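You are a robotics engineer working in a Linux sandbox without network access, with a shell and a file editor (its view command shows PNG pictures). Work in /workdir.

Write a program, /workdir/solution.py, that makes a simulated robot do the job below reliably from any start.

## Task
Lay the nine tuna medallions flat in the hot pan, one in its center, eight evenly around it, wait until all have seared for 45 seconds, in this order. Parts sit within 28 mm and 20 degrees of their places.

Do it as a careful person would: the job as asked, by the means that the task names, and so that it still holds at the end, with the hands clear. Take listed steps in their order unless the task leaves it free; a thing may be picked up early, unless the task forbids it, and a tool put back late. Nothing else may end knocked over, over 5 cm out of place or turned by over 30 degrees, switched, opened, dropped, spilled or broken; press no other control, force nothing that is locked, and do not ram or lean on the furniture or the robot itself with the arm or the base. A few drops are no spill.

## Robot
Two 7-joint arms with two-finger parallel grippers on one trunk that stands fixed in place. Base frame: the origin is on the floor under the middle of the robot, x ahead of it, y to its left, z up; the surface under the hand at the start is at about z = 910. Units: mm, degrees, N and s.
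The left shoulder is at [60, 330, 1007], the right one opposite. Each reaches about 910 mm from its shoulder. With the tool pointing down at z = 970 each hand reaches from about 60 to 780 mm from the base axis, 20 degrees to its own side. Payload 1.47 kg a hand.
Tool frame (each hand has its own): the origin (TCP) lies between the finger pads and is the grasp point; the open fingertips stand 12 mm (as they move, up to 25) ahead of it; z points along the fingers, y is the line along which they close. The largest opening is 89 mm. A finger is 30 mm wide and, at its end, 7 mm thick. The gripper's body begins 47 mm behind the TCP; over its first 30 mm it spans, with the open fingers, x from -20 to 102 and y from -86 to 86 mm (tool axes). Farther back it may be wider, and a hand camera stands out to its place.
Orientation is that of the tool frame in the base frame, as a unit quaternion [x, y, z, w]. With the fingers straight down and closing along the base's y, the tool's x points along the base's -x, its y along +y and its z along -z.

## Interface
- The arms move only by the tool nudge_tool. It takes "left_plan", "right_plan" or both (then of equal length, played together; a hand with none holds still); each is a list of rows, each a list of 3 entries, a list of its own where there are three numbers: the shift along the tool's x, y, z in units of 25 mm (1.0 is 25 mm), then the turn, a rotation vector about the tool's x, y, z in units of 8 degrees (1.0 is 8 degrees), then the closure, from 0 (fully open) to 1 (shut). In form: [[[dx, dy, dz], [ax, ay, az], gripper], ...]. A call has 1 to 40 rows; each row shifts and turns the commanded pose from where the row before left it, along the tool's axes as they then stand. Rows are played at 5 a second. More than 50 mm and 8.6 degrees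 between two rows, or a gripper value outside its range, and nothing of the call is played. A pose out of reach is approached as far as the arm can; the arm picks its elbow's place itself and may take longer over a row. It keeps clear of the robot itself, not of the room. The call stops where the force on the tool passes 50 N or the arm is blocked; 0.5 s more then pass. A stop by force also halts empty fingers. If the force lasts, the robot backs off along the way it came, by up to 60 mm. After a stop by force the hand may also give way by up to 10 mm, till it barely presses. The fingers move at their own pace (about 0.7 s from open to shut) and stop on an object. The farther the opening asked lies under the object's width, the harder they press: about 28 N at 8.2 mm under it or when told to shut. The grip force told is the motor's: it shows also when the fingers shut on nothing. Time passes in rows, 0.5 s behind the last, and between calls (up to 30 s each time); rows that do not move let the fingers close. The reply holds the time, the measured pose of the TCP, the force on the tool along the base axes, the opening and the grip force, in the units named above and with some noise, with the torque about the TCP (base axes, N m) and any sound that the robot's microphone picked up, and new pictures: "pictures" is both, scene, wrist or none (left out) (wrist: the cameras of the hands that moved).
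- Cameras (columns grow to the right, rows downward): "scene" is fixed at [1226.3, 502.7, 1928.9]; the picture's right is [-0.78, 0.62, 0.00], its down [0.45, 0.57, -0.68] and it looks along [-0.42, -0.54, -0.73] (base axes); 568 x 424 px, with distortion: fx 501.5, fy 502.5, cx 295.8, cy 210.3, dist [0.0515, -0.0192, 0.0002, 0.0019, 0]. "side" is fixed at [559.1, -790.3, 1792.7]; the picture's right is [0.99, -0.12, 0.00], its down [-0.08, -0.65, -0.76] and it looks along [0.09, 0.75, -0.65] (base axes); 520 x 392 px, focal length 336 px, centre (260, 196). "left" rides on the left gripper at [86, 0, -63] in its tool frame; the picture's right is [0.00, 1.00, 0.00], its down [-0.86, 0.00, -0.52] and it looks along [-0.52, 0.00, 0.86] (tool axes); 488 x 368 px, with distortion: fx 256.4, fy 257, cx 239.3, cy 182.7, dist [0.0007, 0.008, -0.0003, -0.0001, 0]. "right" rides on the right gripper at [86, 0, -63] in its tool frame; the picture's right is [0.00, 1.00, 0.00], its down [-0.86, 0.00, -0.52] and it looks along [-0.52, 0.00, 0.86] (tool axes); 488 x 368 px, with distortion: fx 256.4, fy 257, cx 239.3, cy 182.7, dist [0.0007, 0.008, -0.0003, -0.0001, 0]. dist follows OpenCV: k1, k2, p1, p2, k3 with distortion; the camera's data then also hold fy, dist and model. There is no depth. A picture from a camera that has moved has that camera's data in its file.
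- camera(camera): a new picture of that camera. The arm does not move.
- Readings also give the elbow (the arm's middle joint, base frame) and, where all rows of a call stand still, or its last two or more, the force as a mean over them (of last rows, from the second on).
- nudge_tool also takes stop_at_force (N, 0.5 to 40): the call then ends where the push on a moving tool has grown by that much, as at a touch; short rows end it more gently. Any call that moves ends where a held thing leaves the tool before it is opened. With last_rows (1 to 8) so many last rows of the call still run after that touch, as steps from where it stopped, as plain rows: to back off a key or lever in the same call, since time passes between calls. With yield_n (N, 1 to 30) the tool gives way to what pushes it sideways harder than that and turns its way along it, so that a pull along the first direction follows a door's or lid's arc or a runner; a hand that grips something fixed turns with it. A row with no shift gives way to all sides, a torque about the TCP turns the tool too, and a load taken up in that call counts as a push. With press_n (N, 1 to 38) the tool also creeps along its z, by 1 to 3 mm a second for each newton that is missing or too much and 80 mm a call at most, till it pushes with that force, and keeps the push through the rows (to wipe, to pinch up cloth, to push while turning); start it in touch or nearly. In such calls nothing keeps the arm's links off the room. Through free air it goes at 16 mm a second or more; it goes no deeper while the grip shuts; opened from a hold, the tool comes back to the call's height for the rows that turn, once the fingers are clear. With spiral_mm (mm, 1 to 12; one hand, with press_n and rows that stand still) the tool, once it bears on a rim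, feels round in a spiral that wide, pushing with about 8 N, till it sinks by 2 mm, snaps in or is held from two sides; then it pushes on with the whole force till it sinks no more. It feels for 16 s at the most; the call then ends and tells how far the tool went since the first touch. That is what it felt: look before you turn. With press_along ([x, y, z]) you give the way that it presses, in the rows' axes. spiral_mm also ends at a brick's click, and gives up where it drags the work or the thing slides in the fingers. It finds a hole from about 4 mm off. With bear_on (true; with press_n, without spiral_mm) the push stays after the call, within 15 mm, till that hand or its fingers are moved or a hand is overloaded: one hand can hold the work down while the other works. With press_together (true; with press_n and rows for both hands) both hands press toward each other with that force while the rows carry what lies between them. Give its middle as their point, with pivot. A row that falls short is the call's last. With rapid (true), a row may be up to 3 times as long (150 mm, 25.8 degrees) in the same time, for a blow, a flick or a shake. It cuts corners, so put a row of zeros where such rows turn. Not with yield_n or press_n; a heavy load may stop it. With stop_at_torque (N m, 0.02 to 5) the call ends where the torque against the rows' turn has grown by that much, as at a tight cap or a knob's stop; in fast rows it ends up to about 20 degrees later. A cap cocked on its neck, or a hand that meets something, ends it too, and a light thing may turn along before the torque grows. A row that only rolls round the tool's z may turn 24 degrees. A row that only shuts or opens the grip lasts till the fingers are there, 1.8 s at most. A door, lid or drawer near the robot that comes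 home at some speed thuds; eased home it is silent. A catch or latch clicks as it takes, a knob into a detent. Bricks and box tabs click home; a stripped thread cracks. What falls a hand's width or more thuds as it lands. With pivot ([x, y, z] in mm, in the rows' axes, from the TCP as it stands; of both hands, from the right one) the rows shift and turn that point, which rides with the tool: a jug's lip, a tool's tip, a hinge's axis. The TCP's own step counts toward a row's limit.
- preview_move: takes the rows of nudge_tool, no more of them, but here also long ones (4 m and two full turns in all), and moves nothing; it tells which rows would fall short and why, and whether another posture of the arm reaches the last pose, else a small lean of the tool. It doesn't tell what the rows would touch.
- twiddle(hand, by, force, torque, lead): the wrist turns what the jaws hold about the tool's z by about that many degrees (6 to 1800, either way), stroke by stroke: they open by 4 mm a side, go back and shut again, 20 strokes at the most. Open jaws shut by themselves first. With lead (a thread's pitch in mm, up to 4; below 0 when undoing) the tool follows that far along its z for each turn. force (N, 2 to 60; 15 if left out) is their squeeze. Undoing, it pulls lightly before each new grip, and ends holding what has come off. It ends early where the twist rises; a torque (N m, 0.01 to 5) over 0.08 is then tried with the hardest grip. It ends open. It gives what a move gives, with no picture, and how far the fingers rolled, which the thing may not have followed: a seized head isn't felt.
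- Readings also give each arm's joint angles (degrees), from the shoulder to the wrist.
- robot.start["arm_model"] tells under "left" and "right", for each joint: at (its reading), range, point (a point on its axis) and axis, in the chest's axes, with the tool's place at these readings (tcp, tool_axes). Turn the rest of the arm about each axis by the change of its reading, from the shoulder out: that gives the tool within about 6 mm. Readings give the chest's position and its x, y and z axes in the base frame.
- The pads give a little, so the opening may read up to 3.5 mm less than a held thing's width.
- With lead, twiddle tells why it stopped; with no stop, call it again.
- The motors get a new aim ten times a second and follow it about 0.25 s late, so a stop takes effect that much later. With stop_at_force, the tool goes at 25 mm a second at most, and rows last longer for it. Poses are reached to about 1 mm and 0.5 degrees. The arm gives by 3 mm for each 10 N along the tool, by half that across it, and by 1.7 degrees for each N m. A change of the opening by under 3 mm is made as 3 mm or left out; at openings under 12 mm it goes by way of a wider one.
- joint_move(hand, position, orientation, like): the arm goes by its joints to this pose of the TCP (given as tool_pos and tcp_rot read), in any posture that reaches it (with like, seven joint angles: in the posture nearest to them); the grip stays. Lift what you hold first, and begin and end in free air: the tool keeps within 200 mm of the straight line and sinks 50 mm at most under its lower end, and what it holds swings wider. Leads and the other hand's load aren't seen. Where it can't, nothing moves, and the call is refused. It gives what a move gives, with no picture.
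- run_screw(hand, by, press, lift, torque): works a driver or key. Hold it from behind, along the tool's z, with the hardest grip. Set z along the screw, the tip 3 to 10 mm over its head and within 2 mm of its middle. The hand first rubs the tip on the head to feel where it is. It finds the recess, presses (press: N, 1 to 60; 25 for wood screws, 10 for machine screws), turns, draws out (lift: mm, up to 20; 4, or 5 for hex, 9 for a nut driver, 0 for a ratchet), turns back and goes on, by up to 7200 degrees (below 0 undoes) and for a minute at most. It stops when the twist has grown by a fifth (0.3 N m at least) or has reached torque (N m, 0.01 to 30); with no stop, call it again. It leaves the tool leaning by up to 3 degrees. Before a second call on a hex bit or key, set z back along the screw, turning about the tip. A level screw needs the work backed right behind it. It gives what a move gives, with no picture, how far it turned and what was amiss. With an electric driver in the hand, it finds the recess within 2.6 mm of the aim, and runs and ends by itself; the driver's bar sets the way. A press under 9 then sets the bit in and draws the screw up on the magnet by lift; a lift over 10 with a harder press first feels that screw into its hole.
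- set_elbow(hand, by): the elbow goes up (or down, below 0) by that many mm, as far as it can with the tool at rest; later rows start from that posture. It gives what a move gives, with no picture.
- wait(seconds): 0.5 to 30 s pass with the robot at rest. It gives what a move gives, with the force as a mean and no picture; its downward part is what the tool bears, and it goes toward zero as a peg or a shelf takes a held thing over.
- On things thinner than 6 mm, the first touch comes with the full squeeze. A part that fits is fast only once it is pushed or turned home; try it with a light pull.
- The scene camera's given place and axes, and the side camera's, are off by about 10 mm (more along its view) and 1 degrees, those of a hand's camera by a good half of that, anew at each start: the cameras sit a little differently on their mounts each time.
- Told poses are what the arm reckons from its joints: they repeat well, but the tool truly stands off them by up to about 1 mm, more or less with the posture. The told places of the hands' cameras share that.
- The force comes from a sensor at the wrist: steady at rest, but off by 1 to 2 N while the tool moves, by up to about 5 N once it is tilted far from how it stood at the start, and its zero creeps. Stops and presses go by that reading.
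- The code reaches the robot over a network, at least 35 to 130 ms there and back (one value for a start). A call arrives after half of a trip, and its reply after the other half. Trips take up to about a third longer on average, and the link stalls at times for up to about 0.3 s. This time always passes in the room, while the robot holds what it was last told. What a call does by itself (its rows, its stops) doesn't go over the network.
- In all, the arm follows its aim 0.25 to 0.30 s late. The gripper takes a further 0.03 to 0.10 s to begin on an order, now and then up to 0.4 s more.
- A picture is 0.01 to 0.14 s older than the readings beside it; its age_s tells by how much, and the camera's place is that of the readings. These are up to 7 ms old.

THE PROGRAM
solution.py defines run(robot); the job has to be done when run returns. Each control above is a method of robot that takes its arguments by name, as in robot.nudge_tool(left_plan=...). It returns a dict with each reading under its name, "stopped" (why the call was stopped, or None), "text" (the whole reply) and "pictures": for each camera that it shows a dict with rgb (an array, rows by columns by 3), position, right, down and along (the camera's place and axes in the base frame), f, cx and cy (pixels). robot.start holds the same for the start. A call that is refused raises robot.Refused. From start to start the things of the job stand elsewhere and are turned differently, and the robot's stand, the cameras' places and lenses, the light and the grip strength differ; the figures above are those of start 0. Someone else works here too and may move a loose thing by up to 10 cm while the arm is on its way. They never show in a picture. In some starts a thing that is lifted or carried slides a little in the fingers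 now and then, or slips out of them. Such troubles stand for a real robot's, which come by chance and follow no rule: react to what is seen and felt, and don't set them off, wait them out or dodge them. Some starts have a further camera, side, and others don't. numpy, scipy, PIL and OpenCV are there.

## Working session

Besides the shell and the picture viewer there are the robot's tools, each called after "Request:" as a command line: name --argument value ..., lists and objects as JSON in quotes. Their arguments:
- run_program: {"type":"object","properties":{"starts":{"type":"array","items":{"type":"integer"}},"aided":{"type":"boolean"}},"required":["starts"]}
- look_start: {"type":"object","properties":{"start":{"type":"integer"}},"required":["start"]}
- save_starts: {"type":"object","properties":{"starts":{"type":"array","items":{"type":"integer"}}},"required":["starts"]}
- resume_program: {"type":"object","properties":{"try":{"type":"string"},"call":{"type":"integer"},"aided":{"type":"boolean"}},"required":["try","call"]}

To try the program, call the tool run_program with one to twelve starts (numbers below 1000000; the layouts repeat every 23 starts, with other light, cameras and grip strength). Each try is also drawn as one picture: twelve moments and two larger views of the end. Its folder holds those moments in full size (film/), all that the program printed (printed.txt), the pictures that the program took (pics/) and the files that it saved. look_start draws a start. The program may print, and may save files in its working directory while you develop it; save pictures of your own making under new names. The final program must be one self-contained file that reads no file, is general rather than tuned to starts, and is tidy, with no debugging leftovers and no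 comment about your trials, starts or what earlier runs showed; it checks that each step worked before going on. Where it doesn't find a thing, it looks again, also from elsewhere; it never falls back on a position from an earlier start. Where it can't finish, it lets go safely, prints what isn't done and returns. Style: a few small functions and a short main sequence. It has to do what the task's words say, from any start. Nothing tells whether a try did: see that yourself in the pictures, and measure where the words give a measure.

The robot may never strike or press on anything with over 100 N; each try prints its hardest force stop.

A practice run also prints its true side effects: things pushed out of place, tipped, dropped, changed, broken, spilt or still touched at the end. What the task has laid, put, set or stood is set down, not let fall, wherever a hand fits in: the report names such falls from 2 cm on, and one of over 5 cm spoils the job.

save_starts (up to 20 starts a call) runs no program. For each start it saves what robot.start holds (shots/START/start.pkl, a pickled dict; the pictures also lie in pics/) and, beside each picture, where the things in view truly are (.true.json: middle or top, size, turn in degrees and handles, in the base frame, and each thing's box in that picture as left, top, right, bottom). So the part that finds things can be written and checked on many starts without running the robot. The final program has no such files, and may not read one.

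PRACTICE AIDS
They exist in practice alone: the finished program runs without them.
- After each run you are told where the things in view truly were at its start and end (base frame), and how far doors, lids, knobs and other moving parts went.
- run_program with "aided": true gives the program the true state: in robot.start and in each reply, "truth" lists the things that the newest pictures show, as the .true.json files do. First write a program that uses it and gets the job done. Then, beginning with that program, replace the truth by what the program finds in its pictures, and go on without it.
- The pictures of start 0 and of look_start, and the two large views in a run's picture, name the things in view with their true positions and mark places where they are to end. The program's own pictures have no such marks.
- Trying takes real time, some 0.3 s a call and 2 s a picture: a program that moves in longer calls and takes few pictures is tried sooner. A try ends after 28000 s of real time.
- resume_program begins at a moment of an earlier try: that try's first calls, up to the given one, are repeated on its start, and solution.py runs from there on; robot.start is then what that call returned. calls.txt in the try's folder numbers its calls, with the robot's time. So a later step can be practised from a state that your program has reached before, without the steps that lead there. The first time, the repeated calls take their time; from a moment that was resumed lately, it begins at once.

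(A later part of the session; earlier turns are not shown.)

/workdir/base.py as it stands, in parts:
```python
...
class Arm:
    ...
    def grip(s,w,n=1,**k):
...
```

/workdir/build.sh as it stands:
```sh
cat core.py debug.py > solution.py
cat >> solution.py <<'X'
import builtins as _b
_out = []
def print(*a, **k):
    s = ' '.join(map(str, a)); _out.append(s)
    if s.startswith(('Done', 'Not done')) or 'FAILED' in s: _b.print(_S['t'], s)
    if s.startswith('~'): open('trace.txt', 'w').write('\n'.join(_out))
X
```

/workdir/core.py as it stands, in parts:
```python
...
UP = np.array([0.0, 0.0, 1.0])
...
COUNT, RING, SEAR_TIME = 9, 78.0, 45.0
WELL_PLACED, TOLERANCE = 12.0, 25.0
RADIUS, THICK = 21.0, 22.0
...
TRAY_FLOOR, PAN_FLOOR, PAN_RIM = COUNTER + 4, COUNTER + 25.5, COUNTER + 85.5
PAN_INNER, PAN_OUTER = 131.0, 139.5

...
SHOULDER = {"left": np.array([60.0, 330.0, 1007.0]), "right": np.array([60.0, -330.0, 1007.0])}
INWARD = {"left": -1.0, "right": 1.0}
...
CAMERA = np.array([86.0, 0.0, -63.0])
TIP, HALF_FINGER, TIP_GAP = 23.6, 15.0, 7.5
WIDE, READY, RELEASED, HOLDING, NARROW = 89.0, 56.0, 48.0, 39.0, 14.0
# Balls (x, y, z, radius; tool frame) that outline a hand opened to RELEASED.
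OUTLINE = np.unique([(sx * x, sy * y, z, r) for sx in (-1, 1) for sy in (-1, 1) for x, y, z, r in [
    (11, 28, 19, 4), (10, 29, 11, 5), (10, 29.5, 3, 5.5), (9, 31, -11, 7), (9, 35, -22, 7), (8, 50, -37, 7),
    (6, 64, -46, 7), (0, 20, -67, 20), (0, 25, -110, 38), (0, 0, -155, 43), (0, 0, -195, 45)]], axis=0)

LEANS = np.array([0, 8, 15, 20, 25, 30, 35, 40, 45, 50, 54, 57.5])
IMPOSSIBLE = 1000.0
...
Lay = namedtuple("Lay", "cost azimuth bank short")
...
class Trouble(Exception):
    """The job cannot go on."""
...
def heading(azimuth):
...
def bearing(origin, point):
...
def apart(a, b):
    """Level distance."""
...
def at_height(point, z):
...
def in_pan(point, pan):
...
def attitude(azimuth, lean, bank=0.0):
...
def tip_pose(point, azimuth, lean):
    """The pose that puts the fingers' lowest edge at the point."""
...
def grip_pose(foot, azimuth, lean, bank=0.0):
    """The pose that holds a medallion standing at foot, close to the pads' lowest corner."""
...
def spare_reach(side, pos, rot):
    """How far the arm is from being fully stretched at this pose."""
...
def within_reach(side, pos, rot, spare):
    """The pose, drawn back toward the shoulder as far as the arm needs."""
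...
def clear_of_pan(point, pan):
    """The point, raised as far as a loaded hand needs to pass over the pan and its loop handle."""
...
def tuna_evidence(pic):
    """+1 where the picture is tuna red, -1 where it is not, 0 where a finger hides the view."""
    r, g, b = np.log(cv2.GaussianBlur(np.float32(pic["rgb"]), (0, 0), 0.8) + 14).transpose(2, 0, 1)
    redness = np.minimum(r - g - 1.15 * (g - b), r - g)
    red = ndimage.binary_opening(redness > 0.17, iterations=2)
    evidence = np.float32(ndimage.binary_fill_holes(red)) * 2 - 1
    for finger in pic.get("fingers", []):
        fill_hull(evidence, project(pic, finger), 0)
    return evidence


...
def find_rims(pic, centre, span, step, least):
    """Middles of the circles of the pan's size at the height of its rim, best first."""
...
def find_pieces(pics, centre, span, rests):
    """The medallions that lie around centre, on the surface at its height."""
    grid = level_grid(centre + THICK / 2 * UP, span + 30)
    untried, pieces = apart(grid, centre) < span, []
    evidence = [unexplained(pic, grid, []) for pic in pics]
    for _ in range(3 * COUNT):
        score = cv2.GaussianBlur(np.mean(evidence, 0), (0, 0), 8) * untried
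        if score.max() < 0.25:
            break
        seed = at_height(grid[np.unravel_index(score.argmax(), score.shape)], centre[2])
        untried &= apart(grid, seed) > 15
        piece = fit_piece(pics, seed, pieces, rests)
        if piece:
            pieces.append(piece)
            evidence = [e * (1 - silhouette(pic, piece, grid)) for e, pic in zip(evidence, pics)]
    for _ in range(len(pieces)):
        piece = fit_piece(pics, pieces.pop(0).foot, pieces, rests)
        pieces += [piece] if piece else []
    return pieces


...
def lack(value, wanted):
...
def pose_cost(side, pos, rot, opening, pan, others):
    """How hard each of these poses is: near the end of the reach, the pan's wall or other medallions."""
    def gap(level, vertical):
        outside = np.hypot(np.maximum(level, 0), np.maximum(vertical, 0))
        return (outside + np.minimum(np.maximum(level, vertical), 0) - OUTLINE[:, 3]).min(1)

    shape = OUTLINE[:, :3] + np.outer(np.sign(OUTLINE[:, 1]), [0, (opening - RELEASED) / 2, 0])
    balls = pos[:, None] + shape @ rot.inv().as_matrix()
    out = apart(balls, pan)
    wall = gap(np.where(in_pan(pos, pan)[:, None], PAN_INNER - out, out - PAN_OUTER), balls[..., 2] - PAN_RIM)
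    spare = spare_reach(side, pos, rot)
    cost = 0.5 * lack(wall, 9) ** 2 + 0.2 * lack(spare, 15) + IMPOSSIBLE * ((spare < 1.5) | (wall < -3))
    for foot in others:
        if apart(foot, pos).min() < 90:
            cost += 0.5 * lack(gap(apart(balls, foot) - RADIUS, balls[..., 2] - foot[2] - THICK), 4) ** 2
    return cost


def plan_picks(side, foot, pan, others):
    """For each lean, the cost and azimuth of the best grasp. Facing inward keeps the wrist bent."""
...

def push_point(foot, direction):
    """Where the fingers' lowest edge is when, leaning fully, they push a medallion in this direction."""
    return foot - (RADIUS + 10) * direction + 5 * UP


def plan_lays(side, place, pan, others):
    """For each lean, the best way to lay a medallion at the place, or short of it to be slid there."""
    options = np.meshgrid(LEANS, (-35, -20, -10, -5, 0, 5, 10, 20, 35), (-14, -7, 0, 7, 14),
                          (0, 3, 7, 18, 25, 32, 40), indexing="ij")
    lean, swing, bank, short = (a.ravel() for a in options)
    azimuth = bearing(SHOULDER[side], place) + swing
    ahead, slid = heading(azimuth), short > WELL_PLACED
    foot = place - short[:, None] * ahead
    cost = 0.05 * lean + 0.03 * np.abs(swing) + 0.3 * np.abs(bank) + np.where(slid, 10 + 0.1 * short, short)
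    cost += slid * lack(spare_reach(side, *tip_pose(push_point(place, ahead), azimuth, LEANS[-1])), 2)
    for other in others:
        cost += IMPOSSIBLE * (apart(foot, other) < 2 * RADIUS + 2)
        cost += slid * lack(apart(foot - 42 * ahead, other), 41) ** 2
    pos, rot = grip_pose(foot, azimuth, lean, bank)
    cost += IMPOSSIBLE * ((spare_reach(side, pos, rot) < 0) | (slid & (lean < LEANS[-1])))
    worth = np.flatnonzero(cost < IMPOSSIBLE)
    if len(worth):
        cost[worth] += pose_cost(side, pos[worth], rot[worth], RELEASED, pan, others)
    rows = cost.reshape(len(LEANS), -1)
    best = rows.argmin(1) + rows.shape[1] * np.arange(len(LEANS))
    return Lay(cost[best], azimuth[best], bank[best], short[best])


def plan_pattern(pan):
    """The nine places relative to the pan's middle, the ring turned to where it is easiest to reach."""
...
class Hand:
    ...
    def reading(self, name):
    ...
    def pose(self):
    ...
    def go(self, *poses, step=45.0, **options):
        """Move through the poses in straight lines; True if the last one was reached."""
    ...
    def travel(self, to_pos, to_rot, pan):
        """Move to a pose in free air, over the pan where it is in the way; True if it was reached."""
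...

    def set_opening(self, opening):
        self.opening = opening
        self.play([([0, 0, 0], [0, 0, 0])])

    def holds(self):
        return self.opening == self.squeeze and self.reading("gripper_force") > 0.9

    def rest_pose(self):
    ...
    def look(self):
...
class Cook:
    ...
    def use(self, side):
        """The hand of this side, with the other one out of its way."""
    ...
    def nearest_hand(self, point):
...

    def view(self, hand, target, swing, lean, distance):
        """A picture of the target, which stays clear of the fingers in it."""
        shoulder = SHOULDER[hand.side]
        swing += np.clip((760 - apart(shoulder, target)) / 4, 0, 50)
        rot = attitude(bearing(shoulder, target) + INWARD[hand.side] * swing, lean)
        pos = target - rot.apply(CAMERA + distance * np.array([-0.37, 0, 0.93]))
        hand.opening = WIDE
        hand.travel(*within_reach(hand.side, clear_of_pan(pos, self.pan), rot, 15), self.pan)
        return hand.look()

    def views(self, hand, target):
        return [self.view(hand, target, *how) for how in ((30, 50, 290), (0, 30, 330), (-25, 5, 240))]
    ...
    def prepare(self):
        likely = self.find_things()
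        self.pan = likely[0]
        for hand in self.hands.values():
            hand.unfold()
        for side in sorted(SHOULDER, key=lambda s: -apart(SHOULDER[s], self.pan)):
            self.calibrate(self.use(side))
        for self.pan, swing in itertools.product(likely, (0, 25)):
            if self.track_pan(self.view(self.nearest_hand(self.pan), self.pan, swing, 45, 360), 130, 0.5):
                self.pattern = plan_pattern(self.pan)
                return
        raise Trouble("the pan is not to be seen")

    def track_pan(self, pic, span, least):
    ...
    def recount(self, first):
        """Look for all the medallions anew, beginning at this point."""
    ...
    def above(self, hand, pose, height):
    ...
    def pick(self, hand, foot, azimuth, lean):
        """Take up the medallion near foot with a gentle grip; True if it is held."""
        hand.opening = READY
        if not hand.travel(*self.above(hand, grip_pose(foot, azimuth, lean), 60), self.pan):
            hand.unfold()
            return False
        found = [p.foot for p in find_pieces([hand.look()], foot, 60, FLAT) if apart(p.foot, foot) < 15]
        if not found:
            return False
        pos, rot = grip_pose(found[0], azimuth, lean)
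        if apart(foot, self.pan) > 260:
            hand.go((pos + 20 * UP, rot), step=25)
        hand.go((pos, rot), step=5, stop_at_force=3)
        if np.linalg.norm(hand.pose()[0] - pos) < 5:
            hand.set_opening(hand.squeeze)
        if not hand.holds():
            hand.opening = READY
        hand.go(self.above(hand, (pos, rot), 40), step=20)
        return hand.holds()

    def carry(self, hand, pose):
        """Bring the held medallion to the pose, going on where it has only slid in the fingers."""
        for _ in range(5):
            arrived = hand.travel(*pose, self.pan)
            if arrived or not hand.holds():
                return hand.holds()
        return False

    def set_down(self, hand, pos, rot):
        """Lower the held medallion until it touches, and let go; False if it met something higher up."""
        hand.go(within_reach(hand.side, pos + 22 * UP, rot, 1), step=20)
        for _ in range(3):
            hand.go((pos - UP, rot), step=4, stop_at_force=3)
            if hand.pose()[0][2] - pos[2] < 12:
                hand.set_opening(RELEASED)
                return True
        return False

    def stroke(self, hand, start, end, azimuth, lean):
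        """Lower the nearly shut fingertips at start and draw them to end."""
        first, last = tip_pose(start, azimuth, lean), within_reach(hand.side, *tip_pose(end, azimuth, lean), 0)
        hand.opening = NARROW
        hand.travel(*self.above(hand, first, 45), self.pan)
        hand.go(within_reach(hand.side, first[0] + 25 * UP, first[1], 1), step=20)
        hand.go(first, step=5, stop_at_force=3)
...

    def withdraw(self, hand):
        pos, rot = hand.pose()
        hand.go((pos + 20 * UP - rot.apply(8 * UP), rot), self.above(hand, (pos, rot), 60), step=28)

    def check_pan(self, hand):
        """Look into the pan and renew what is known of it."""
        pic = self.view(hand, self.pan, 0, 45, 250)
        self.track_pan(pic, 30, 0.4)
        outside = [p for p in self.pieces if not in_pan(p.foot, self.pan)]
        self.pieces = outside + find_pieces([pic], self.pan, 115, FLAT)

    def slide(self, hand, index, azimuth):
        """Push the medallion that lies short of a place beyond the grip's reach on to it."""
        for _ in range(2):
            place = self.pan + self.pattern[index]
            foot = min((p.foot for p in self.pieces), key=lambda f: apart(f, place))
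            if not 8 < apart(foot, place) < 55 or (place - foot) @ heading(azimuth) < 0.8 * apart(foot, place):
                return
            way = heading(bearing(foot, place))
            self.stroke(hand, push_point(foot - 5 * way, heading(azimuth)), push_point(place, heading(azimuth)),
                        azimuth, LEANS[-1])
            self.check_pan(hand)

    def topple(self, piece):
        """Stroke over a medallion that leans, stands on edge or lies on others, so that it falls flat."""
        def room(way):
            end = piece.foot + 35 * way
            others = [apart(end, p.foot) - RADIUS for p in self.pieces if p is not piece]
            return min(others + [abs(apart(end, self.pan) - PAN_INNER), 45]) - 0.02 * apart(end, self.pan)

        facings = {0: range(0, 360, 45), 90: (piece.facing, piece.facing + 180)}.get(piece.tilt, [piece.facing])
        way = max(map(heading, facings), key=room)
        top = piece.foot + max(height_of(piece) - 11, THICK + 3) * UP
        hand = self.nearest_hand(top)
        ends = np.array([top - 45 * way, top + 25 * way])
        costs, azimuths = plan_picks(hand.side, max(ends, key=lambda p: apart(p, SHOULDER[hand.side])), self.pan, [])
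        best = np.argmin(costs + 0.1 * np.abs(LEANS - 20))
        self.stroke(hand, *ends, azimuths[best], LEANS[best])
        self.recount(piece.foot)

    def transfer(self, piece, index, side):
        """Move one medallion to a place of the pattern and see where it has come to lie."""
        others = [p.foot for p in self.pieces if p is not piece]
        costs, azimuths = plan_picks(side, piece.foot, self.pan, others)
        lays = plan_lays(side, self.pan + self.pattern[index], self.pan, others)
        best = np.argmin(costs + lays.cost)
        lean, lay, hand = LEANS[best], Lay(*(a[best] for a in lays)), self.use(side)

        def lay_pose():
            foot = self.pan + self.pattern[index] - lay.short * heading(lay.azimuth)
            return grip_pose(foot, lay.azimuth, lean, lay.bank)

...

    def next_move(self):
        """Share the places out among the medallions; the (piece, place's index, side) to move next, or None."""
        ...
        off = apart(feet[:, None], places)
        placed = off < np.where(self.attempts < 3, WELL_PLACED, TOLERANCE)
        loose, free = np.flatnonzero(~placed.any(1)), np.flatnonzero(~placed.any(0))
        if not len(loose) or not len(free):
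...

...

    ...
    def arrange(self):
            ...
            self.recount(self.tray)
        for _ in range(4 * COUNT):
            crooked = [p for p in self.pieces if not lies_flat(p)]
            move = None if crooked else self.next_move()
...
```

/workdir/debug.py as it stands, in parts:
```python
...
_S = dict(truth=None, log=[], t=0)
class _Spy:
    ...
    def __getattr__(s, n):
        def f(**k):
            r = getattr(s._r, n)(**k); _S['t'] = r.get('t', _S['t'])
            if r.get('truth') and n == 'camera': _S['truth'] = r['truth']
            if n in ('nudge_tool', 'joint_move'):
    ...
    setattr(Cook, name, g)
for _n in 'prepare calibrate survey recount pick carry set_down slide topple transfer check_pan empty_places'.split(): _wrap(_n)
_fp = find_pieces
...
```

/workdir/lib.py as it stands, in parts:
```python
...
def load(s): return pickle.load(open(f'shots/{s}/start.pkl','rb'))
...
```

View /workdir/v/s1.png

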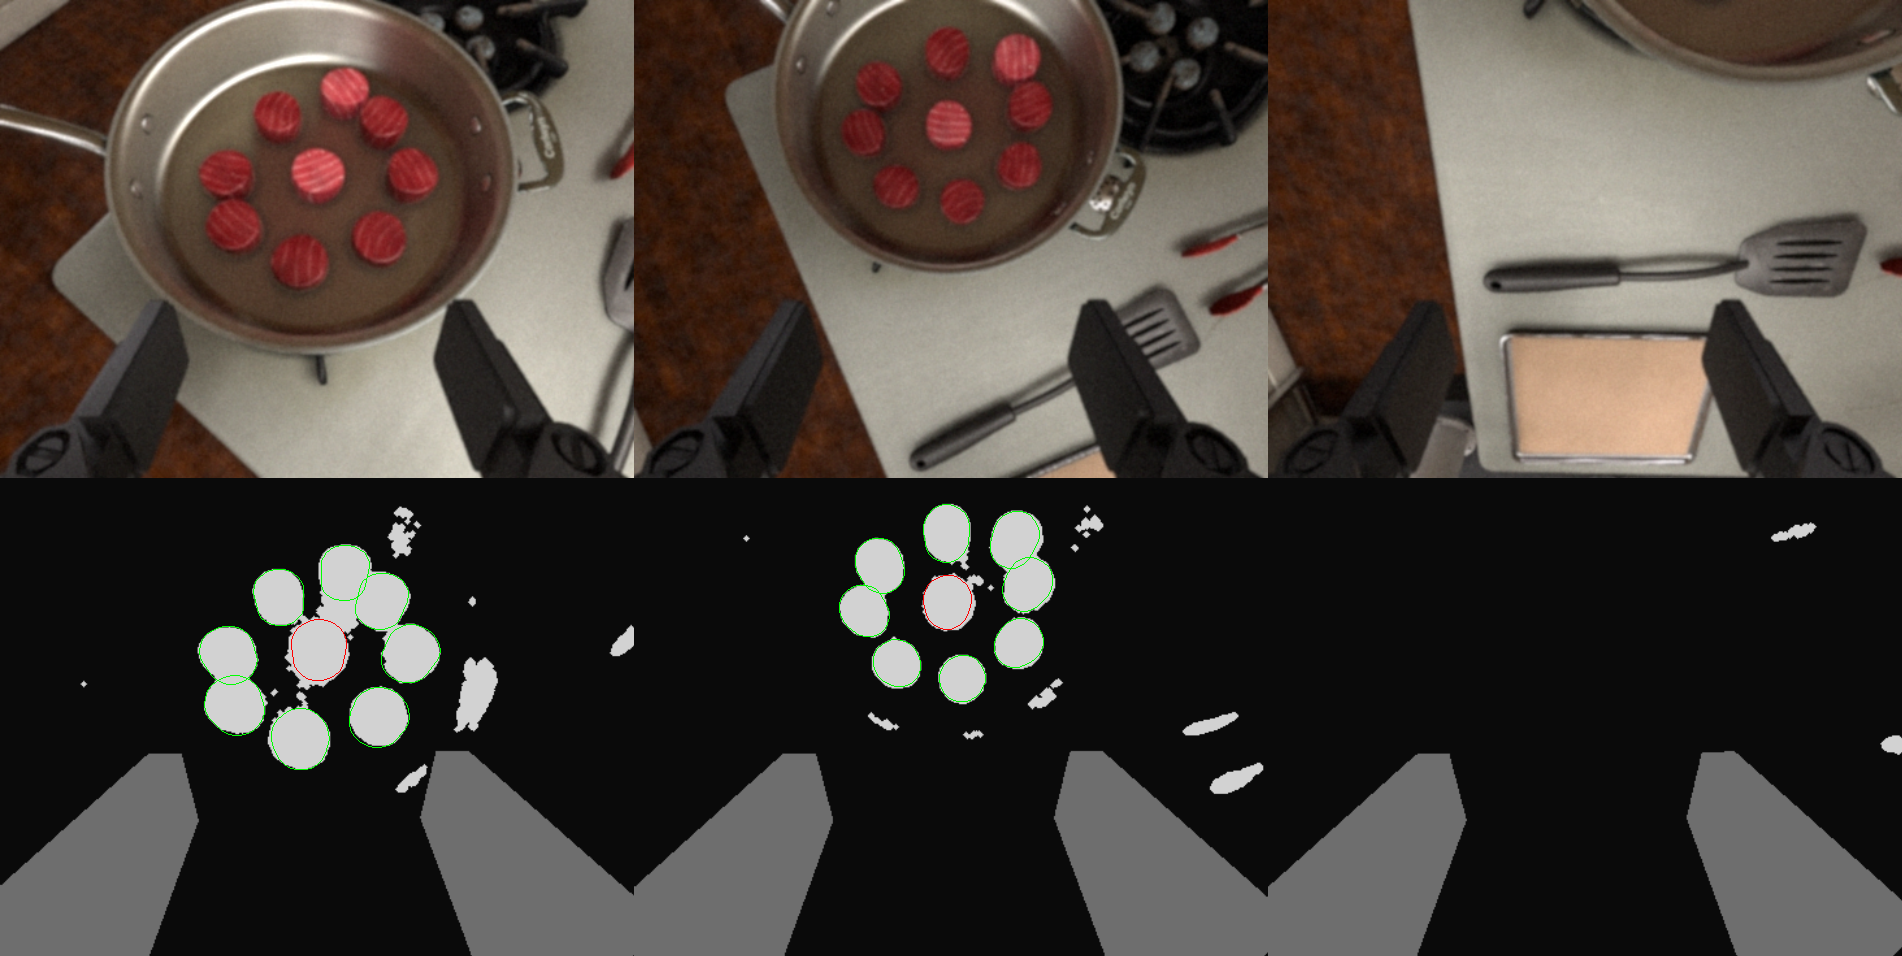

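```bash
cd /workdir && cat > t5.py <<'E'
import pickle, numpy as np, cv2
from core import *
L=pickle.load(open('runs/009_start0/log.pkl','rb'))
def redness(pic):
    r, g, b = np.log(cv2.GaussianBlur(np.float32(pic["rgb"]), (0, 0), 0.8) + 14).transpose(2, 0, 1)
    return np.minimum(r - g - 1.15 * (g - b), r - g)
rows=[]
for p in (L[-4]['pics'][0],L[-1]['pics'][0],L[0]['pics'][2]):
    R=redness(p)
    strongest=ndimage.maximum_filter(cv2.GaussianBlur(R,(0,0),2),41)
    m=ndimage.binary_fill_holes(ndimage.binary_opening(R>np.maximum(0.17,0.35*strongest),iterations=2))
    rows.append(np.hstack([p['rgb'][...,::-1],cv2.applyColorMap(np.uint8(np.clip(R,0,1.2)/1.2*255),cv2.COLORMAP_TURBO),cv2.cvtColor(np.uint8(m)*255,cv2.COLOR_GRAY2BGR)]))
    print(R.max(), np.percentile(R[m],[10,50,90]))
cv2.imwrite('v/s2.png',np.vstack(rows))
E
python t5.py
```

```text
1.2988615 [0.29140919 0.85617542 1.08648705]
1.2780848 [0.26153979 0.85539845 1.08809817]
1.2524273 [0.34062685 0.72054908 1.03173132]
```

View /workdir/v/s2.png

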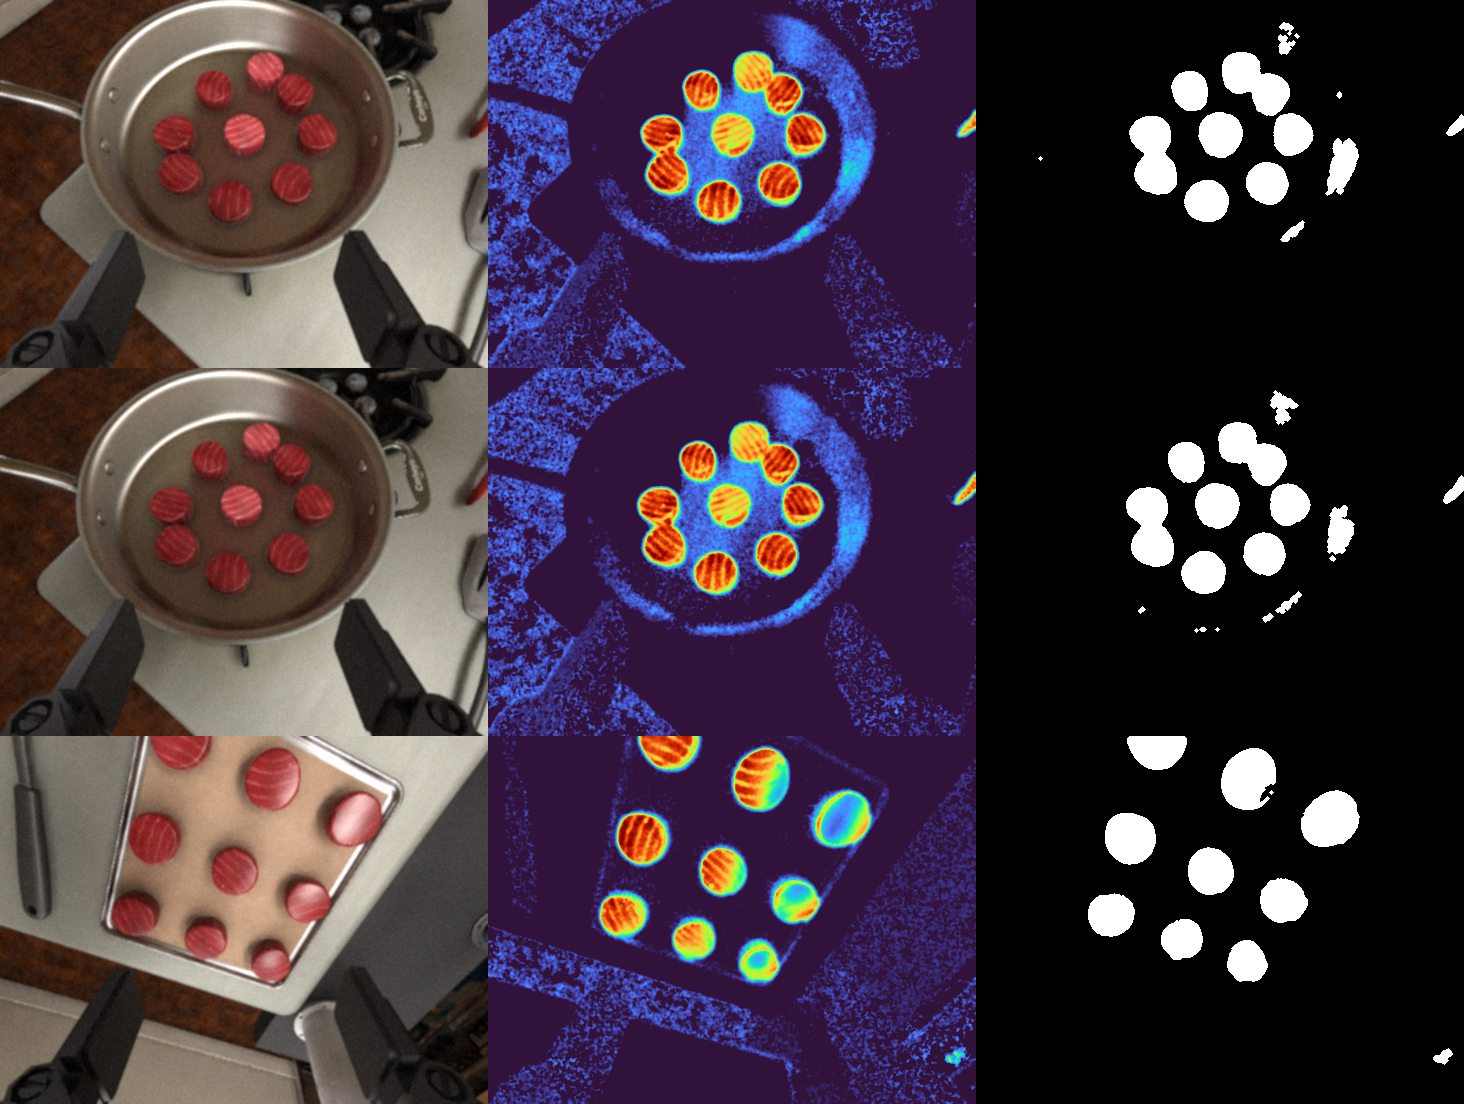

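```bash
cd /workdir && cp core.py core_v1.py && python - <<'E'
s=open('core.py').read()
def rep(a,b):
    global s
    assert s.count(a)==1,(s.count(a),a)
    s=s.replace(a,b)
rep('''OUTLINE = np.unique([(sx * x, sy * y, z, r) for sx in (-1, 1) for sy in (-1, 1) for x, y, z, r in [
    (11, 28, 19, 4), (10, 29, 11, 5), (10, 29.5, 3, 5.5), (9, 31, -11, 7), (9, 35, -22, 7), (8, 50, -37, 7),
    (6, 64, -46, 7), (0, 20, -67, 20), (0, 25, -110, 38), (0, 0, -155, 43), (0, 0, -195, 45)]], axis=0)
''','''FINGERS = [(sx * x, sy * y, z, r) for sx in (-1, 1) for sy in (-1, 1) for x, y, z, r in [
    (11.5, 27.5, 20, 4), (10, 29, 11, 5), (10, 29.5, 3, 5.5), (9, 31, -11, 7), (9, 35, -22, 7), (8, 50, -37, 7),
    (3, 66, -46, 7)]]
PALM = [(x, sy * y, z, r) for sy in (-1, 1) for x, y, z, r in [
    (0, 36, -63, 18), (0, 26, -90, 26), (0, 12, -130, 36), (0, 0, -170, 40), (-35, 0, -215, 45), (-76, 0, -247, 45)]
    + [(-52, 12, z, 3.5) for z in (-87, -93.5, -100, -106.5, -113)]]
OUTLINE = np.array(FINGERS + PALM)
''')
rep('''    shape = OUTLINE[:, :3] + np.outer(np.sign(OUTLINE[:, 1]), [0, (opening - RELEASED) / 2, 0])
''','''    shape = OUTLINE[:, :3].copy()
    shape[:len(FINGERS), 1] += np.sign(shape[:len(FINGERS), 1]) * (opening - RELEASED) / 2
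''')
rep('''    red = ndimage.binary_opening(redness > 0.17, iterations=2)
''','''    reflections = 0.32 * ndimage.maximum_filter(cv2.GaussianBlur(redness, (0, 0), 2), 41)
    red = ndimage.binary_opening(redness > np.maximum(reflections, 0.17), iterations=2)
''')
rep('''def push_point(foot, direction):
    """Where the fingers' lowest edge is when, leaning fully, they push a medallion in this direction."""
    return foot - (RADIUS + 10) * direction + 5 * UP
''','''def plan_push(side, foot, direction, pan, others):
    """The cost and pose of the easiest way to meet a medallion's upper edge with the nearly shut fingertips."""
    lean, swing = (a.ravel() for a in np.meshgrid(np.arange(35, 61, 2.5), (-12, -6, 0, 6, 12)))
    behind = RADIUS - 1 + (THICK - PUSH_HEIGHT) / np.tan(np.radians(lean))
    point = foot - behind[:, None] * heading(direction + swing) + PUSH_HEIGHT * UP
    pos, rot = tip_pose(point, direction + swing, lean)
    cost = pose_cost(side, pos, rot, NARROW, pan, others) + 0.1 * np.abs(swing)
    return cost.min(), within_reach(side, pos[cost.argmin()], rot[cost.argmin()], 0.5)
''')
rep('''                          (0, 3, 7, 18, 25, 32, 40), indexing="ij")''','''                          (0, 3, 6, 11, 16, 21, 26, 32, 40), indexing="ij")''')
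rep('''short > WELL_PLACED
    foot''','''short > NEAR_ENOUGH
    foot''')
rep('''    cost += slid * lack(spare_reach(side, *tip_pose(push_point(place, ahead), azimuth, LEANS[-1])), 2)
''','''    cost += slid * min(plan_push(side, place, bearing(SHOULDER[side], place), pan, others)[0], 60)
''')
rep('''    cost += IMPOSSIBLE * ((spare_reach(side, pos, rot) < 0) | (slid & (lean < LEANS[-1])))''','''    cost += IMPOSSIBLE * ((spare_reach(side, pos, rot) < 0) | (slid & (lean < 45)))''')
rep('WELL_PLACED, TOLERANCE = 12.0, 25.0','NEAR_ENOUGH, WELL_PLACED, TOLERANCE = 7.0, 14.0, 25.0')
rep('TIP, HALF_FINGER, TIP_GAP = 23.6, 15.0, 7.5','TIP, HALF_FINGER, TIP_GAP, PUSH_HEIGHT = 23.6, 15.0, 7.5, 12.0')
rep('lack(apart(foot - 42 * ahead, other), 41)','lack(apart(foot - 40 * ahead, other), 38)')
open('core.py','w').write(s)
E
cat > t6.py <<'E'
from core import *
import core, time, sys
np.set_printoptions(suppress=True, precision=1, linewidth=200)
def clear(pos,rot,opening,pan,others):
    shape = OUTLINE[:, :3].copy()
    shape[:len(FINGERS), 1] += np.sign(shape[:len(FINGERS), 1]) * (opening - RELEASED) / 2
    b=pos+rot.apply(shape)
    def gap(l,v): return (np.hypot(np.maximum(l,0),np.maximum(v,0))+np.minimum(np.maximum(l,v),0)-OUTLINE[:,3]).min()
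    return round(gap(PAN_INNER-apart(b,pan),b[:,2]-PAN_RIM),1), round(min([gap(apart(b,f)-RADIUS,b[:,2]-f[2]-THICK) for f in others]+[99]),1)
def ln(rot): return round(float(np.degrees(np.arccos(-rot.apply(UP)[2]))),1)
if __name__=='__main__':
  pan=np.array([865.3,-5,PAN_FLOOR])
  print('contact',clear(np.array([875.9,-57.6,992.9]),attitude(24.,57.5),14,pan,[]),clear(np.array([865.7,-51.4,992.7]),attitude(19.1,57.5),14,pan,[]),'free',clear(np.array([908.5,-43.9,964.5]),attitude(18.9,57.5),56,pan,[]))
  for pan in ([865.3,-5],[865.3,95],[865.3,-55],[865.3,-105],[705,265.3]):
    pan=np.array(pan+[PAN_FLOOR])
    print(pan,{t:round(float(sum(min(plan_lays(side, pan + spot, pan, [pan]).cost.min() for side in SHOULDER) for spot in RING*heading(t+np.arange(0,360,45))))) for t in np.arange(-22.5,22,3.75).tolist()})
    t0=time.process_time(); P=plan_pattern(pan); print(' cpu',time.process_time()-t0, bearing(0*pan,P[1]))
    for i,p in enumerate(P):
        oth=[pan] if i else []
        L={s:plan_lays(s,pan+p,pan,oth) for s in SHOULDER}; s=min(L,key=lambda s:L[s].cost.min()); b=L[s].cost.argmin(); l=Lay(*(a[b] for a in L[s]))
        foot=pan+p-l.short*heading(l.azimuth); pose=grip_pose(foot,l.azimuth,LEANS[b],l.bank)
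        if l.cost<1.5: continue
        print(f"  {i} {s[0]} d{apart(pan+p,SHOULDER[s]):.0f} cost {l.cost:.1f} lean {LEANS[b]} sw {l.azimuth-bearing(SHOULDER[s],pan+p):.0f} bank {l.bank} short {l.short} spare {spare_reach(s,*pose):.1f}", *clear(*pose,48,pan,oth),end=' ')
        if l.short>NEAR_ENOUGH:
            for f in (foot-5*heading(l.azimuth),pan+p):
                c,q=plan_push(s,f,l.azimuth,pan,oth); print(f"| push {c:.1f} lean {ln(q[1])} sp {spare_reach(s,*q):.1f}",*clear(*q,14,pan,oth),end=' ')
        print()
E
python t6.py
```

```text
contact (np.float64(-2.5), 99) (np.float64(-1.4), 99) free (np.float64(-7.4), 99)
[865.3  -5.  935.5] {-22.5: 115, -18.75: 118, -15.0: 117, -11.25: 149, -7.5: 146, -3.75: 170, 0.0: 198, 3.75: 199, 7.5: 156, 11.25: 143, 15.0: 148, 18.75: 118}
 cpu 2.3989019110000003 -14.0
  0 r d868 cost 3.3 lean 45.0 sw 0 bank 0 short 0 spare 9.8 13.9 99 
  1 r d933 cost 57.5 lean 54.0 sw -5 bank 7 short 32 spare 2.3 13.6 2.8 | push 1.8 lean 45.0 sp 10.8 8.4 3.3 | push 35.6 lean 57.5 sp 2.0 0.9 10.7 
  2 l d921 cost 23.8 lean 54.0 sw 20 bank -7 short 26 spare 1.7 12.1 6.1 | push 2.0 lean 45.0 sp 8.1 10.9 4.7 | push 2.9 lean 55.0 sp 3.6 12.2 12.3 
  3 l d864 cost 11.1 lean 45.0 sw 10 bank 14 short 0 spare 1.9 7.1 15.3 
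  4 l d811 cost 4.4 lean 30.0 sw -20 bank 7 short 0 spare 13.9 9.0 28.6 
  5 l d795 cost 1.8 lean 30.0 sw 10 bank 0 short 0 spare 24.7 8.8 38.9 
  6 r d791 cost 1.8 lean 30.0 sw 10 bank 0 short 0 spare 28.3 9.0 39.2 
  7 r d825 cost 6.0 lean 35.0 sw 0 bank -14 short 0 spare 15.9 11.5 15.3 
  8 r d884 cost 9.2 lean 50.0 sw -5 bank -14 short 0 spare 3.4 9.6 9.9 
[865.3  95.  935.5] {-22.5: 55, -18.75: 69, -15.0: 77, -11.25: 56, -7.5: 55, -3.75: 57, 0.0: 61, 3.75: 59, 7.5: 59, 11.25: 58, 15.0: 57, 18.75: 56}
 cpu 2.290947277999999 -7.0
  0 l d839 cost 2.0 lean 40.0 sw 0 bank 0 short 0 spare 22.4 24.8 99 
  1 l d916 cost 21.7 lean 54.0 sw -20 bank 7 short 21 spare 1.7 13.9 2.3 | push 5.6 lean 50.0 sp 14.2 9.7 0.7 | push 1.7 lean 55.0 sp 12.4 12.2 8.1 
  2 l d887 cost 4.8 lean 54.0 sw 10 bank 0 short 0 spare 13.2 7.3 12.2 
  3 l d830 cost 6.1 lean 35.0 sw -5 bank 14 short 0 spare 15.7 13.7 16.4 
  4 l d777 cost 3.4 lean 25.0 sw 0 bank 7 short 0 spare 24.3 8.6 20.9 
  6 l d796 cost 4.9 lean 25.0 sw 20 bank -7 short 0 spare 10.7 8.6 21.0 
  7 l d855 cost 4.8 lean 45.0 sw -10 bank -7 short 0 spare 15.9 8.5 13.8 
  8 l d903 cost 8.3 lean 54.0 sw 0 bank 0 short 3 spare 2.1 12.2 12.0 
[865.3 -55.  935.5] {-22.5: 170, -18.75: 110, -15.0: 113, -11.25: 85, -7.5: 77, -3.75: 73, 0.0: 77, 3.75: 85, 7.5: 113, 11.25: 106, 15.0: 135, 18.75: 241}
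 cpu 2.286783869999997 -7.0
  0 r d851 cost 2.2 lean 45.0 sw 0 bank 0 short 0 spare 27.1 13.9 99 
  1 r d922 cost 19.9 lean 54.0 sw 5 bank 0 short 26 spare 5.9 12.2 2.5 | push 1.3 lean 45.0 sp 11.7 11.8 3.6 | push 1.5 lean 55.0 sp 7.7 12.2 9.7 
  2 r d925 cost 26.6 lean 54.0 sw -10 bank -7 short 32 spare 2.5 13.9 2.9 | push 2.7 lean 45.0 sp 9.4 8.9 2.6 | push 2.6 lean 55.0 sp 2.2 12.2 9.3 
  3 r d888 cost 6.2 lean 54.0 sw 20 bank 0 short 0 spare 4.2 7.8 12.2 
  4 l d823 cost 6.0 lean 35.0 sw 0 bank 14 short 0 spare 17.4 12.0 24.9 
  5 r d782 cost 2.9 lean 25.0 sw -20 bank 0 short 0 spare 14.1 7.7 35.5 
  6 r d778 cost 1.9 lean 25.0 sw 20 bank 0 short 0 spare 17.8 11.6 39.6 
  7 r d820 cost 6.0 lean 35.0 sw 0 bank -14 short 0 spare 20.9 12.2 15.4 
  8 r d880 cost 6.8 lean 50.0 sw 5 bank -14 short 0 spare 15.1 9.5 9.9 
[ 865.3 -105.   935.5] {-22.5: 49, -18.75: 51, -15.0: 54, -11.25: 51, -7.5: 57, -3.75: 55, 0.0: 53, 3.75: 52, 7.5: 49, 11.25: 57, 15.0: 81, 18.75: 63}
 cpu 2.266496604000004 7.0
  0 r d836 cost 2.0 lean 40.0 sw 0 bank 0 short 0 spare 25.1 24.8 99 
  1 r d913 cost 21.2 lean 54.0 sw 20 bank 0 short 26 spare 2.4 12.2 2.7 | push 4.0 lean 47.5 sp 5.8 8.0 2.6 | push 1.2 lean 55.0 sp 15.0 12.2 8.1 
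  2 r d900 cost 5.2 lean 54.0 sw 0 bank 0 short 0 spare 2.3 12.2 13.2 
  3 r d851 cost 4.8 lean 45.0 sw 10 bank 7 short 0 spare 19.4 8.4 13.9 
  4 r d792 cost 4.2 lean 25.0 sw -20 bank 7 short 0 spare 14.1 8.7 21.2 
  6 r d775 cost 3.5 lean 25.0 sw 0 bank -7 short 0 spare 26.4 8.5 20.6 
  7 r d828 cost 5.8 lean 40.0 sw -20 bank -7 short 0 spare 13.3 7.7 16.4 
  8 r d885 cost 3.6 lean 54.0 sw -10 bank 0 short 0 spare 15.2 7.9 12.2 
[705.  265.3 935.5] {-22.5: 7, -18.75: 7, -15.0: 7, -11.25: 7, -7.5: 6, -3.75: 7, 0.0: 7, 3.75: 7, 7.5: 7, 11.25: 7, 15.0: 8, 18.75: 8}
 cpu 2.4630914879999963 -7.0
  3 l d655 cost 1.8 lean 15.0 sw 35 bank 0 short 0 spare 87.9 10.2 26.4 
  7 l d651 cost 1.8 lean 15.0 sw -35 bank 0 short 0 spare 91.2 9.5 25.6 
```

```bash
cd /workdir && python - <<'E'
s=open('core.py').read()
def rep(a,b):
    global s
    assert s.count(a)==1,(s.count(a),a)
    s=s.replace(a,b)
rep('''    wall = gap(np.where(in_pan(pos, pan)[:, None], PAN_INNER - out, out - PAN_OUTER), balls[..., 2] - PAN_RIM)
''','''    from_inside = np.maximum(PAN_INNER - out, out - PAN_LOOP)
    wall = gap(np.where(in_pan(pos, pan)[:, None], from_inside, out - PAN_OUTER), balls[..., 2] - PAN_RIM)
''')
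rep('PAN_INNER, PAN_OUTER = 131.0, 139.5','PAN_INNER, PAN_OUTER, PAN_LOOP = 131.0, 139.5, 180.0')
open('core.py','w').write(s)
E
python t6.py | grep -v -E 'cost [0-4]\.'; python - <<'E'
import pickle, numpy as np, cv2
import sys; sys.path.insert(0,'/workdir')
from core import *
L=pickle.load(open('/workdir/runs/009_start0/log.pkl','rb'))
# loop handle outer bar: triangulate from two views
e=[x for x in L if abs(x['t']-2299.2)<.1][0]
def ray(p,u,v):
    d=p['along']+p['right']*(u-p['cx'])/p['f']+p['down']*(v-p['cy'])/p['f']; return p['position'],d/np.linalg.norm(d)
R=[ray(e['pics'][0],548/1.3,137/1.3),ray(e['pics'][1],(1122-634)/1.3,203/1.3)]
A=sum(np.eye(3)-np.outer(d,d) for o,d in R); b=sum((np.eye(3)-np.outer(d,d))@o for o,d in R)
X=np.linalg.solve(A,b); print(X, apart(X,np.array([864.3,-6,0])))
E
```

```text
contact (np.float64(-2.5), 99) (np.float64(-1.4), 99) free (np.float64(-7.4), 99)
[865.3  -5.  935.5] {-22.5: 79, -18.75: 77, -15.0: 78, -11.25: 81, -7.5: 141, -3.75: 143, 0.0: 145, 3.75: 145, 7.5: 138, 11.25: 132, 15.0: 77, 18.75: 76}
 cpu 2.3904260509999995 -14.0
  1 r d933 cost 22.4 lean 57.5 sw 0 bank 7 short 26 spare 2.7 -1.8 4.7 | push 1.8 lean 47.5 sp 11.7 7.5 4.9 | push 1.8 lean 60.0 sp 5.8 -10.5 9.2 
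  2 l d921 cost 19.8 lean 57.5 sw 10 bank 0 short 16 spare 2.2 -3.6 3.2 | push 1.5 lean 47.5 sp 10.0 8.0 12.1 | push 0.7 lean 60.0 sp 15.0 -10.5 12.9 
  3 l d864 cost 11.1 lean 45.0 sw 10 bank 14 short 0 spare 1.9 7.1 15.3 
  7 r d825 cost 6.0 lean 35.0 sw 0 bank -14 short 0 spare 15.9 11.5 15.3 
  8 r d884 cost 9.2 lean 50.0 sw -5 bank -14 short 0 spare 3.4 9.6 9.9 
[865.3  95.  935.5] {-22.5: 54, -18.75: 69, -15.0: 73, -11.25: 56, -7.5: 53, -3.75: 54, 0.0: 55, 3.75: 57, 7.5: 57, 11.25: 56, 15.0: 54, 18.75: 54}
 cpu 2.3625208140000016 -7.0
  1 l d916 cost 19.7 lean 57.5 sw -20 bank 0 short 21 spare 2.7 -3.6 2.2 | push 5.6 lean 50.0 sp 14.2 9.7 0.7 | push 0.9 lean 60.0 sp 10.6 -10.5 7.4 
  3 l d830 cost 6.1 lean 35.0 sw -5 bank 14 short 0 spare 15.7 13.7 16.4 
  8 l d903 cost 8.3 lean 54.0 sw 0 bank 0 short 3 spare 2.1 12.2 12.0 
[865.3 -55.  935.5] {-22.5: 121, -18.75: 89, -15.0: 83, -11.25: 79, -7.5: 69, -3.75: 69, 0.0: 68, 3.75: 79, 7.5: 75, 11.25: 86, 15.0: 118, 18.75: 178}
 cpu 2.4583697740000012 -7.0
  1 r d922 cost 17.7 lean 57.5 sw 5 bank 0 short 16 spare 3.1 -3.6 3.6 | push 0.8 lean 50.0 sp 14.7 8.5 5.6 | push 0.0 lean 60.0 sp 16.0 -10.5 7.4 
  2 r d925 cost 21.4 lean 57.5 sw -10 bank 0 short 21 spare 2.7 -3.6 2.2 | push 3.0 lean 47.5 sp 5.4 11.6 3.0 | push 0.9 lean 60.0 sp 10.7 -10.5 7.1 
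  3 r d888 cost 6.2 lean 54.0 sw 20 bank 0 short 0 spare 4.2 7.8 12.2 
  4 l d823 cost 6.0 lean 35.0 sw 0 bank 14 short 0 spare 17.4 12.0 24.9 
  7 r d820 cost 6.0 lean 35.0 sw 0 bank -14 short 0 spare 20.9 12.2 15.4 
  8 r d880 cost 5.9 lean 57.5 sw -20 bank -7 short 0 spare 13.4 -1.8 6.6 
[ 865.3 -105.   935.5] {-22.5: 49, -18.75: 50, -15.0: 51, -11.25: 51, -7.5: 54, -3.75: 54, 0.0: 51, 3.75: 49, 7.5: 48, 11.25: 57, 15.0: 67, 18.75: 63}
 cpu 2.3911236430000002 7.0
  1 r d913 cost 19.6 lean 57.5 sw 20 bank 0 short 21 spare 5.3 -3.6 2.2 | push 6.4 lean 50.0 sp 7.4 6.2 3.3 | push 0.4 lean 60.0 sp 13.2 -10.5 7.2 
  2 r d900 cost 5.2 lean 54.0 sw 0 bank 0 short 0 spare 2.3 12.2 13.2 
  7 r d828 cost 5.8 lean 40.0 sw -20 bank -7 short 0 spare 13.3 7.7 16.4 
[705.  265.3 935.5] {-22.5: 7, -18.75: 7, -15.0: 7, -11.25: 7, -7.5: 6, -3.75: 7, 0.0: 7, 3.75: 7, 7.5: 7, 11.25: 7, 15.0: 8, 18.75: 8}
 cpu 2.8606791580000035 -7.0
[ 733.45445118 -106.33239444  995.50144829] 164.885254103203
```

```bash
cd /workdir && python - <<'E'
s=open('core.py').read()
def rep(a,b):
    global s
    assert s.count(a)==1,(s.count(a),a)
    s=s.replace(a,b)
def between(a,b,new):
    global s
    i=s.index(a); j=s.index(b,i)
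    s=s[:i]+new+s[j:]
rep('131.0, 139.5, 180.0','131.0, 139.5, 175.0')
rep('WIDE, READY, RELEASED, HOLDING, NARROW = 89.0, 56.0, 48.0, 39.0, 14.0','WIDE, READY, RELEASED, HOLDING, NARROW = 89.0, 56.0, 48.0, 39.0, 14.0\nGRIP_FORCE = 4.8')
rep('''    def set_opening(self, opening):
''','''    def lower(self, pos, rot):
        """Sink gently into the pose, stopping at a touch; how far above it the hand stays."""
        for _ in range(2):
            way = [within_reach(self.side, pos + 25 * UP, rot, 1)] if self.pose()[0][2] > pos[2] + 30 else []
            self.go(*way, (pos, rot), step=5, stop_at_force=3)
            if self.pose()[0][2] < pos[2] + 4:
                break
        return self.pose()[0][2] - pos[2]

    def set_opening(self, opening):
''')
rep('''    def holds(self):
        return self.opening == self.squeeze and self.reading("gripper_force") > 0.9
''','''    def grip(self):
        """Close gently on a medallion, and learn which opening gives the wanted force."""
        self.set_opening(self.squeeze)
        if self.holds():
            self.squeeze = np.clip(self.squeeze + (self.reading("gripper_force") - GRIP_FORCE) / 2.5, 38.2, 40)
        else:
            self.opening = READY

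    def holds(self):
        return NARROW < self.opening < 2 * RADIUS and self.reading("gripper_force") > 0.9
''')
between('''        rot = attitude(bearing(shoulder, target) + INWARD[hand.side] * swing, lean)
''','''        return hand.look()

    def views''','''        for lean in range(least_lean, 60, 5):
            rot = attitude(bearing(shoulder, target) + INWARD[hand.side] * swing, lean)
            pos = clear_of_pan(target - rot.apply(CAMERA + distance * np.array([-0.37, 0, 0.93])), self.pan)
            if spare_reach(hand.side, pos, rot) > 0:
                break
        if not hand.holds():
            hand.opening = WIDE
        hand.travel(*within_reach(hand.side, pos, rot, 15), self.pan)
''')
rep('def view(self, hand, target, swing, lean, distance):','def view(self, hand, target, swing, least_lean, distance):')
rep('''                self.pattern = plan_pattern(self.pan)
''','''                self.check_pan(self.nearest_hand(self.pan))
                self.pattern = plan_pattern(self.pan)
''')
between('''        pos, rot = grip_pose(found[0], azimuth, lean)
''','''    def carry''','''        pose = grip_pose(found[0], azimuth, lean)
        if hand.lower(*pose) < 4:
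            hand.grip()
        hand.go(self.above(hand, pose, 40), step=20)
        return hand.holds()

''')
between('''    def set_down(self''','''    def withdraw''','''    def set_down(self, hand, pos, rot):
        """Lower the held medallion until it touches, and let go; False if it met something higher up."""
        landed = hand.lower(pos - UP, rot) < 13
        if landed:
            hand.set_opening(RELEASED)
        self.withdraw(hand)
        return landed

    def stroke(self, hand, first, last):
        """Lower the nearly shut fingertips into the first pose and draw them to the last."""
        hand.opening = NARROW
        if hand.travel(*self.above(hand, first, 45), self.pan) and hand.lower(*first) < 4:
            hand.go(within_reach(hand.side, *last, 0), step=4, stop_at_force=5)
        self.withdraw(hand)

''')
rep('''        self.track_pan(pic, 30, 0.4)
''','''        self.track_pan(pic, 130, 0.4)
''')
between('''    def slide(self''','''    def topple''','''    def slide(self, hand, index):
        """Push a medallion that lies short of its place on to it, beyond the reach of the grip."""
        for _ in range(2):
            place = self.pan + self.pattern[index]
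            foot, *others = sorted((p.foot for p in self.pieces), key=lambda f: apart(f, place))
            direction = bearing(foot, place)
            outward = heading(direction) @ heading(bearing(SHOULDER[hand.side], place))
            if not NEAR_ENOUGH < apart(foot, place) < 55 or outward < 0.8:
                return
            cost, first = plan_push(hand.side, foot - 5 * heading(direction), direction, self.pan, others)
            if cost > 40:
                return
            self.stroke(hand, first, plan_push(hand.side, place, direction, self.pan, others)[1])
            self.check_pan(hand)

''')
rep('''        self.stroke(hand, *ends, azimuths[best], LEANS[best])
''','''        self.stroke(hand, *(tip_pose(end, azimuths[best], LEANS[best]) for end in ends))
''')
between('''    def transfer(self''','''    def next_move''','''    def pan_in_place(self, hand):
        """Whether the pan still stands where it was last seen."""
        before, rims = self.pan, find_rims(hand.look(), self.pan, 20, 1.0, 0.12)
        if not (rims and apart(rims[0], before) < 6):
            self.track_pan(self.view(hand, before, 0, 45, 330), 130, 0.4)
        return apart(self.pan, before) < 8

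    def lay(self, hand, pose):
        """Bring the held medallion into the pan and set it down; True if that worked."""
        hover = self.above(hand, pose, 60)
        return (self.carry(hand, hover) and self.pan_in_place(hand) and self.carry(hand, hover)
                and self.set_down(hand, *pose))

    def transfer(self, piece, index, side):
        """Move one medallion to a place of the pattern and see where it has come to lie."""
        others = [p for p in self.pieces if p is not piece]
        feet = [p.foot for p in others]
        costs, azimuths = plan_picks(side, piece.foot, self.pan, feet)
        lays = plan_lays(side, self.pan + self.pattern[index], self.pan, feet)
        best = np.argmin(costs + lays.cost)
        lean, lay, hand = LEANS[best], Lay(*(a[best] for a in lays)), self.use(side)
        foot = self.pan + self.pattern[index] - lay.short * heading(lay.azimuth)
        if (self.pick(hand, piece.foot, azimuths[best], lean)
                and self.lay(hand, grip_pose(foot, lay.azimuth, lean, lay.bank))):
            self.attempts[index] += 1
            self.pieces = others
            self.check_pan(hand)
            if len(self.pieces) == len(others) + 1:
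                return self.slide(hand, index)
        elif in_pan(piece.foot, self.pan):
            self.attempts[index] += 1
        back = grip_pose(piece.foot, azimuths[best], lean)
        if hand.holds() and self.carry(hand, self.above(hand, back, 40)) and not self.set_down(hand, *back):
            raise Trouble("a medallion can neither be laid nor put back")
        self.recount(at_height(hand.pose()[0], TRAY_FLOOR))

''')
rep('''        for _ in range(5):
            arrived = hand.travel(*pose, self.pan)
            if arrived or not hand.holds():
                return hand.holds()
        return False
''','''        for _ in range(6):
            if not hand.holds() or np.linalg.norm(hand.pose()[0] - pose[0]) < 8:
                return hand.holds()
            hand.travel(*pose, self.pan)
        return False
''')
rep('''        placed = off < np.where(self.attempts < 3, WELL_PLACED, TOLERANCE)
''','''        placed = off < np.select([self.attempts < 2, self.attempts < 4], [WELL_PLACED, TOLERANCE - 3], 30)
''')
rep('for _ in range(4 * COUNT):\n            crooked','for _ in range(3 * COUNT):\n            crooked')
open('core.py','w').write(s)
d=open('debug.py').read()
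d=d.replace("""            if r.get('truth')""","""            if _S['t'] > 800: print('Not done: time guard'); raise SystemExit
            if r.get('truth')""").replace("check_pan empty_places'","check_pan empty_places pan_in_place stroke'")
open('debug.py','w').write(d)
E
sh build.sh; python -c "import solution"
```

```text
(no output)
```

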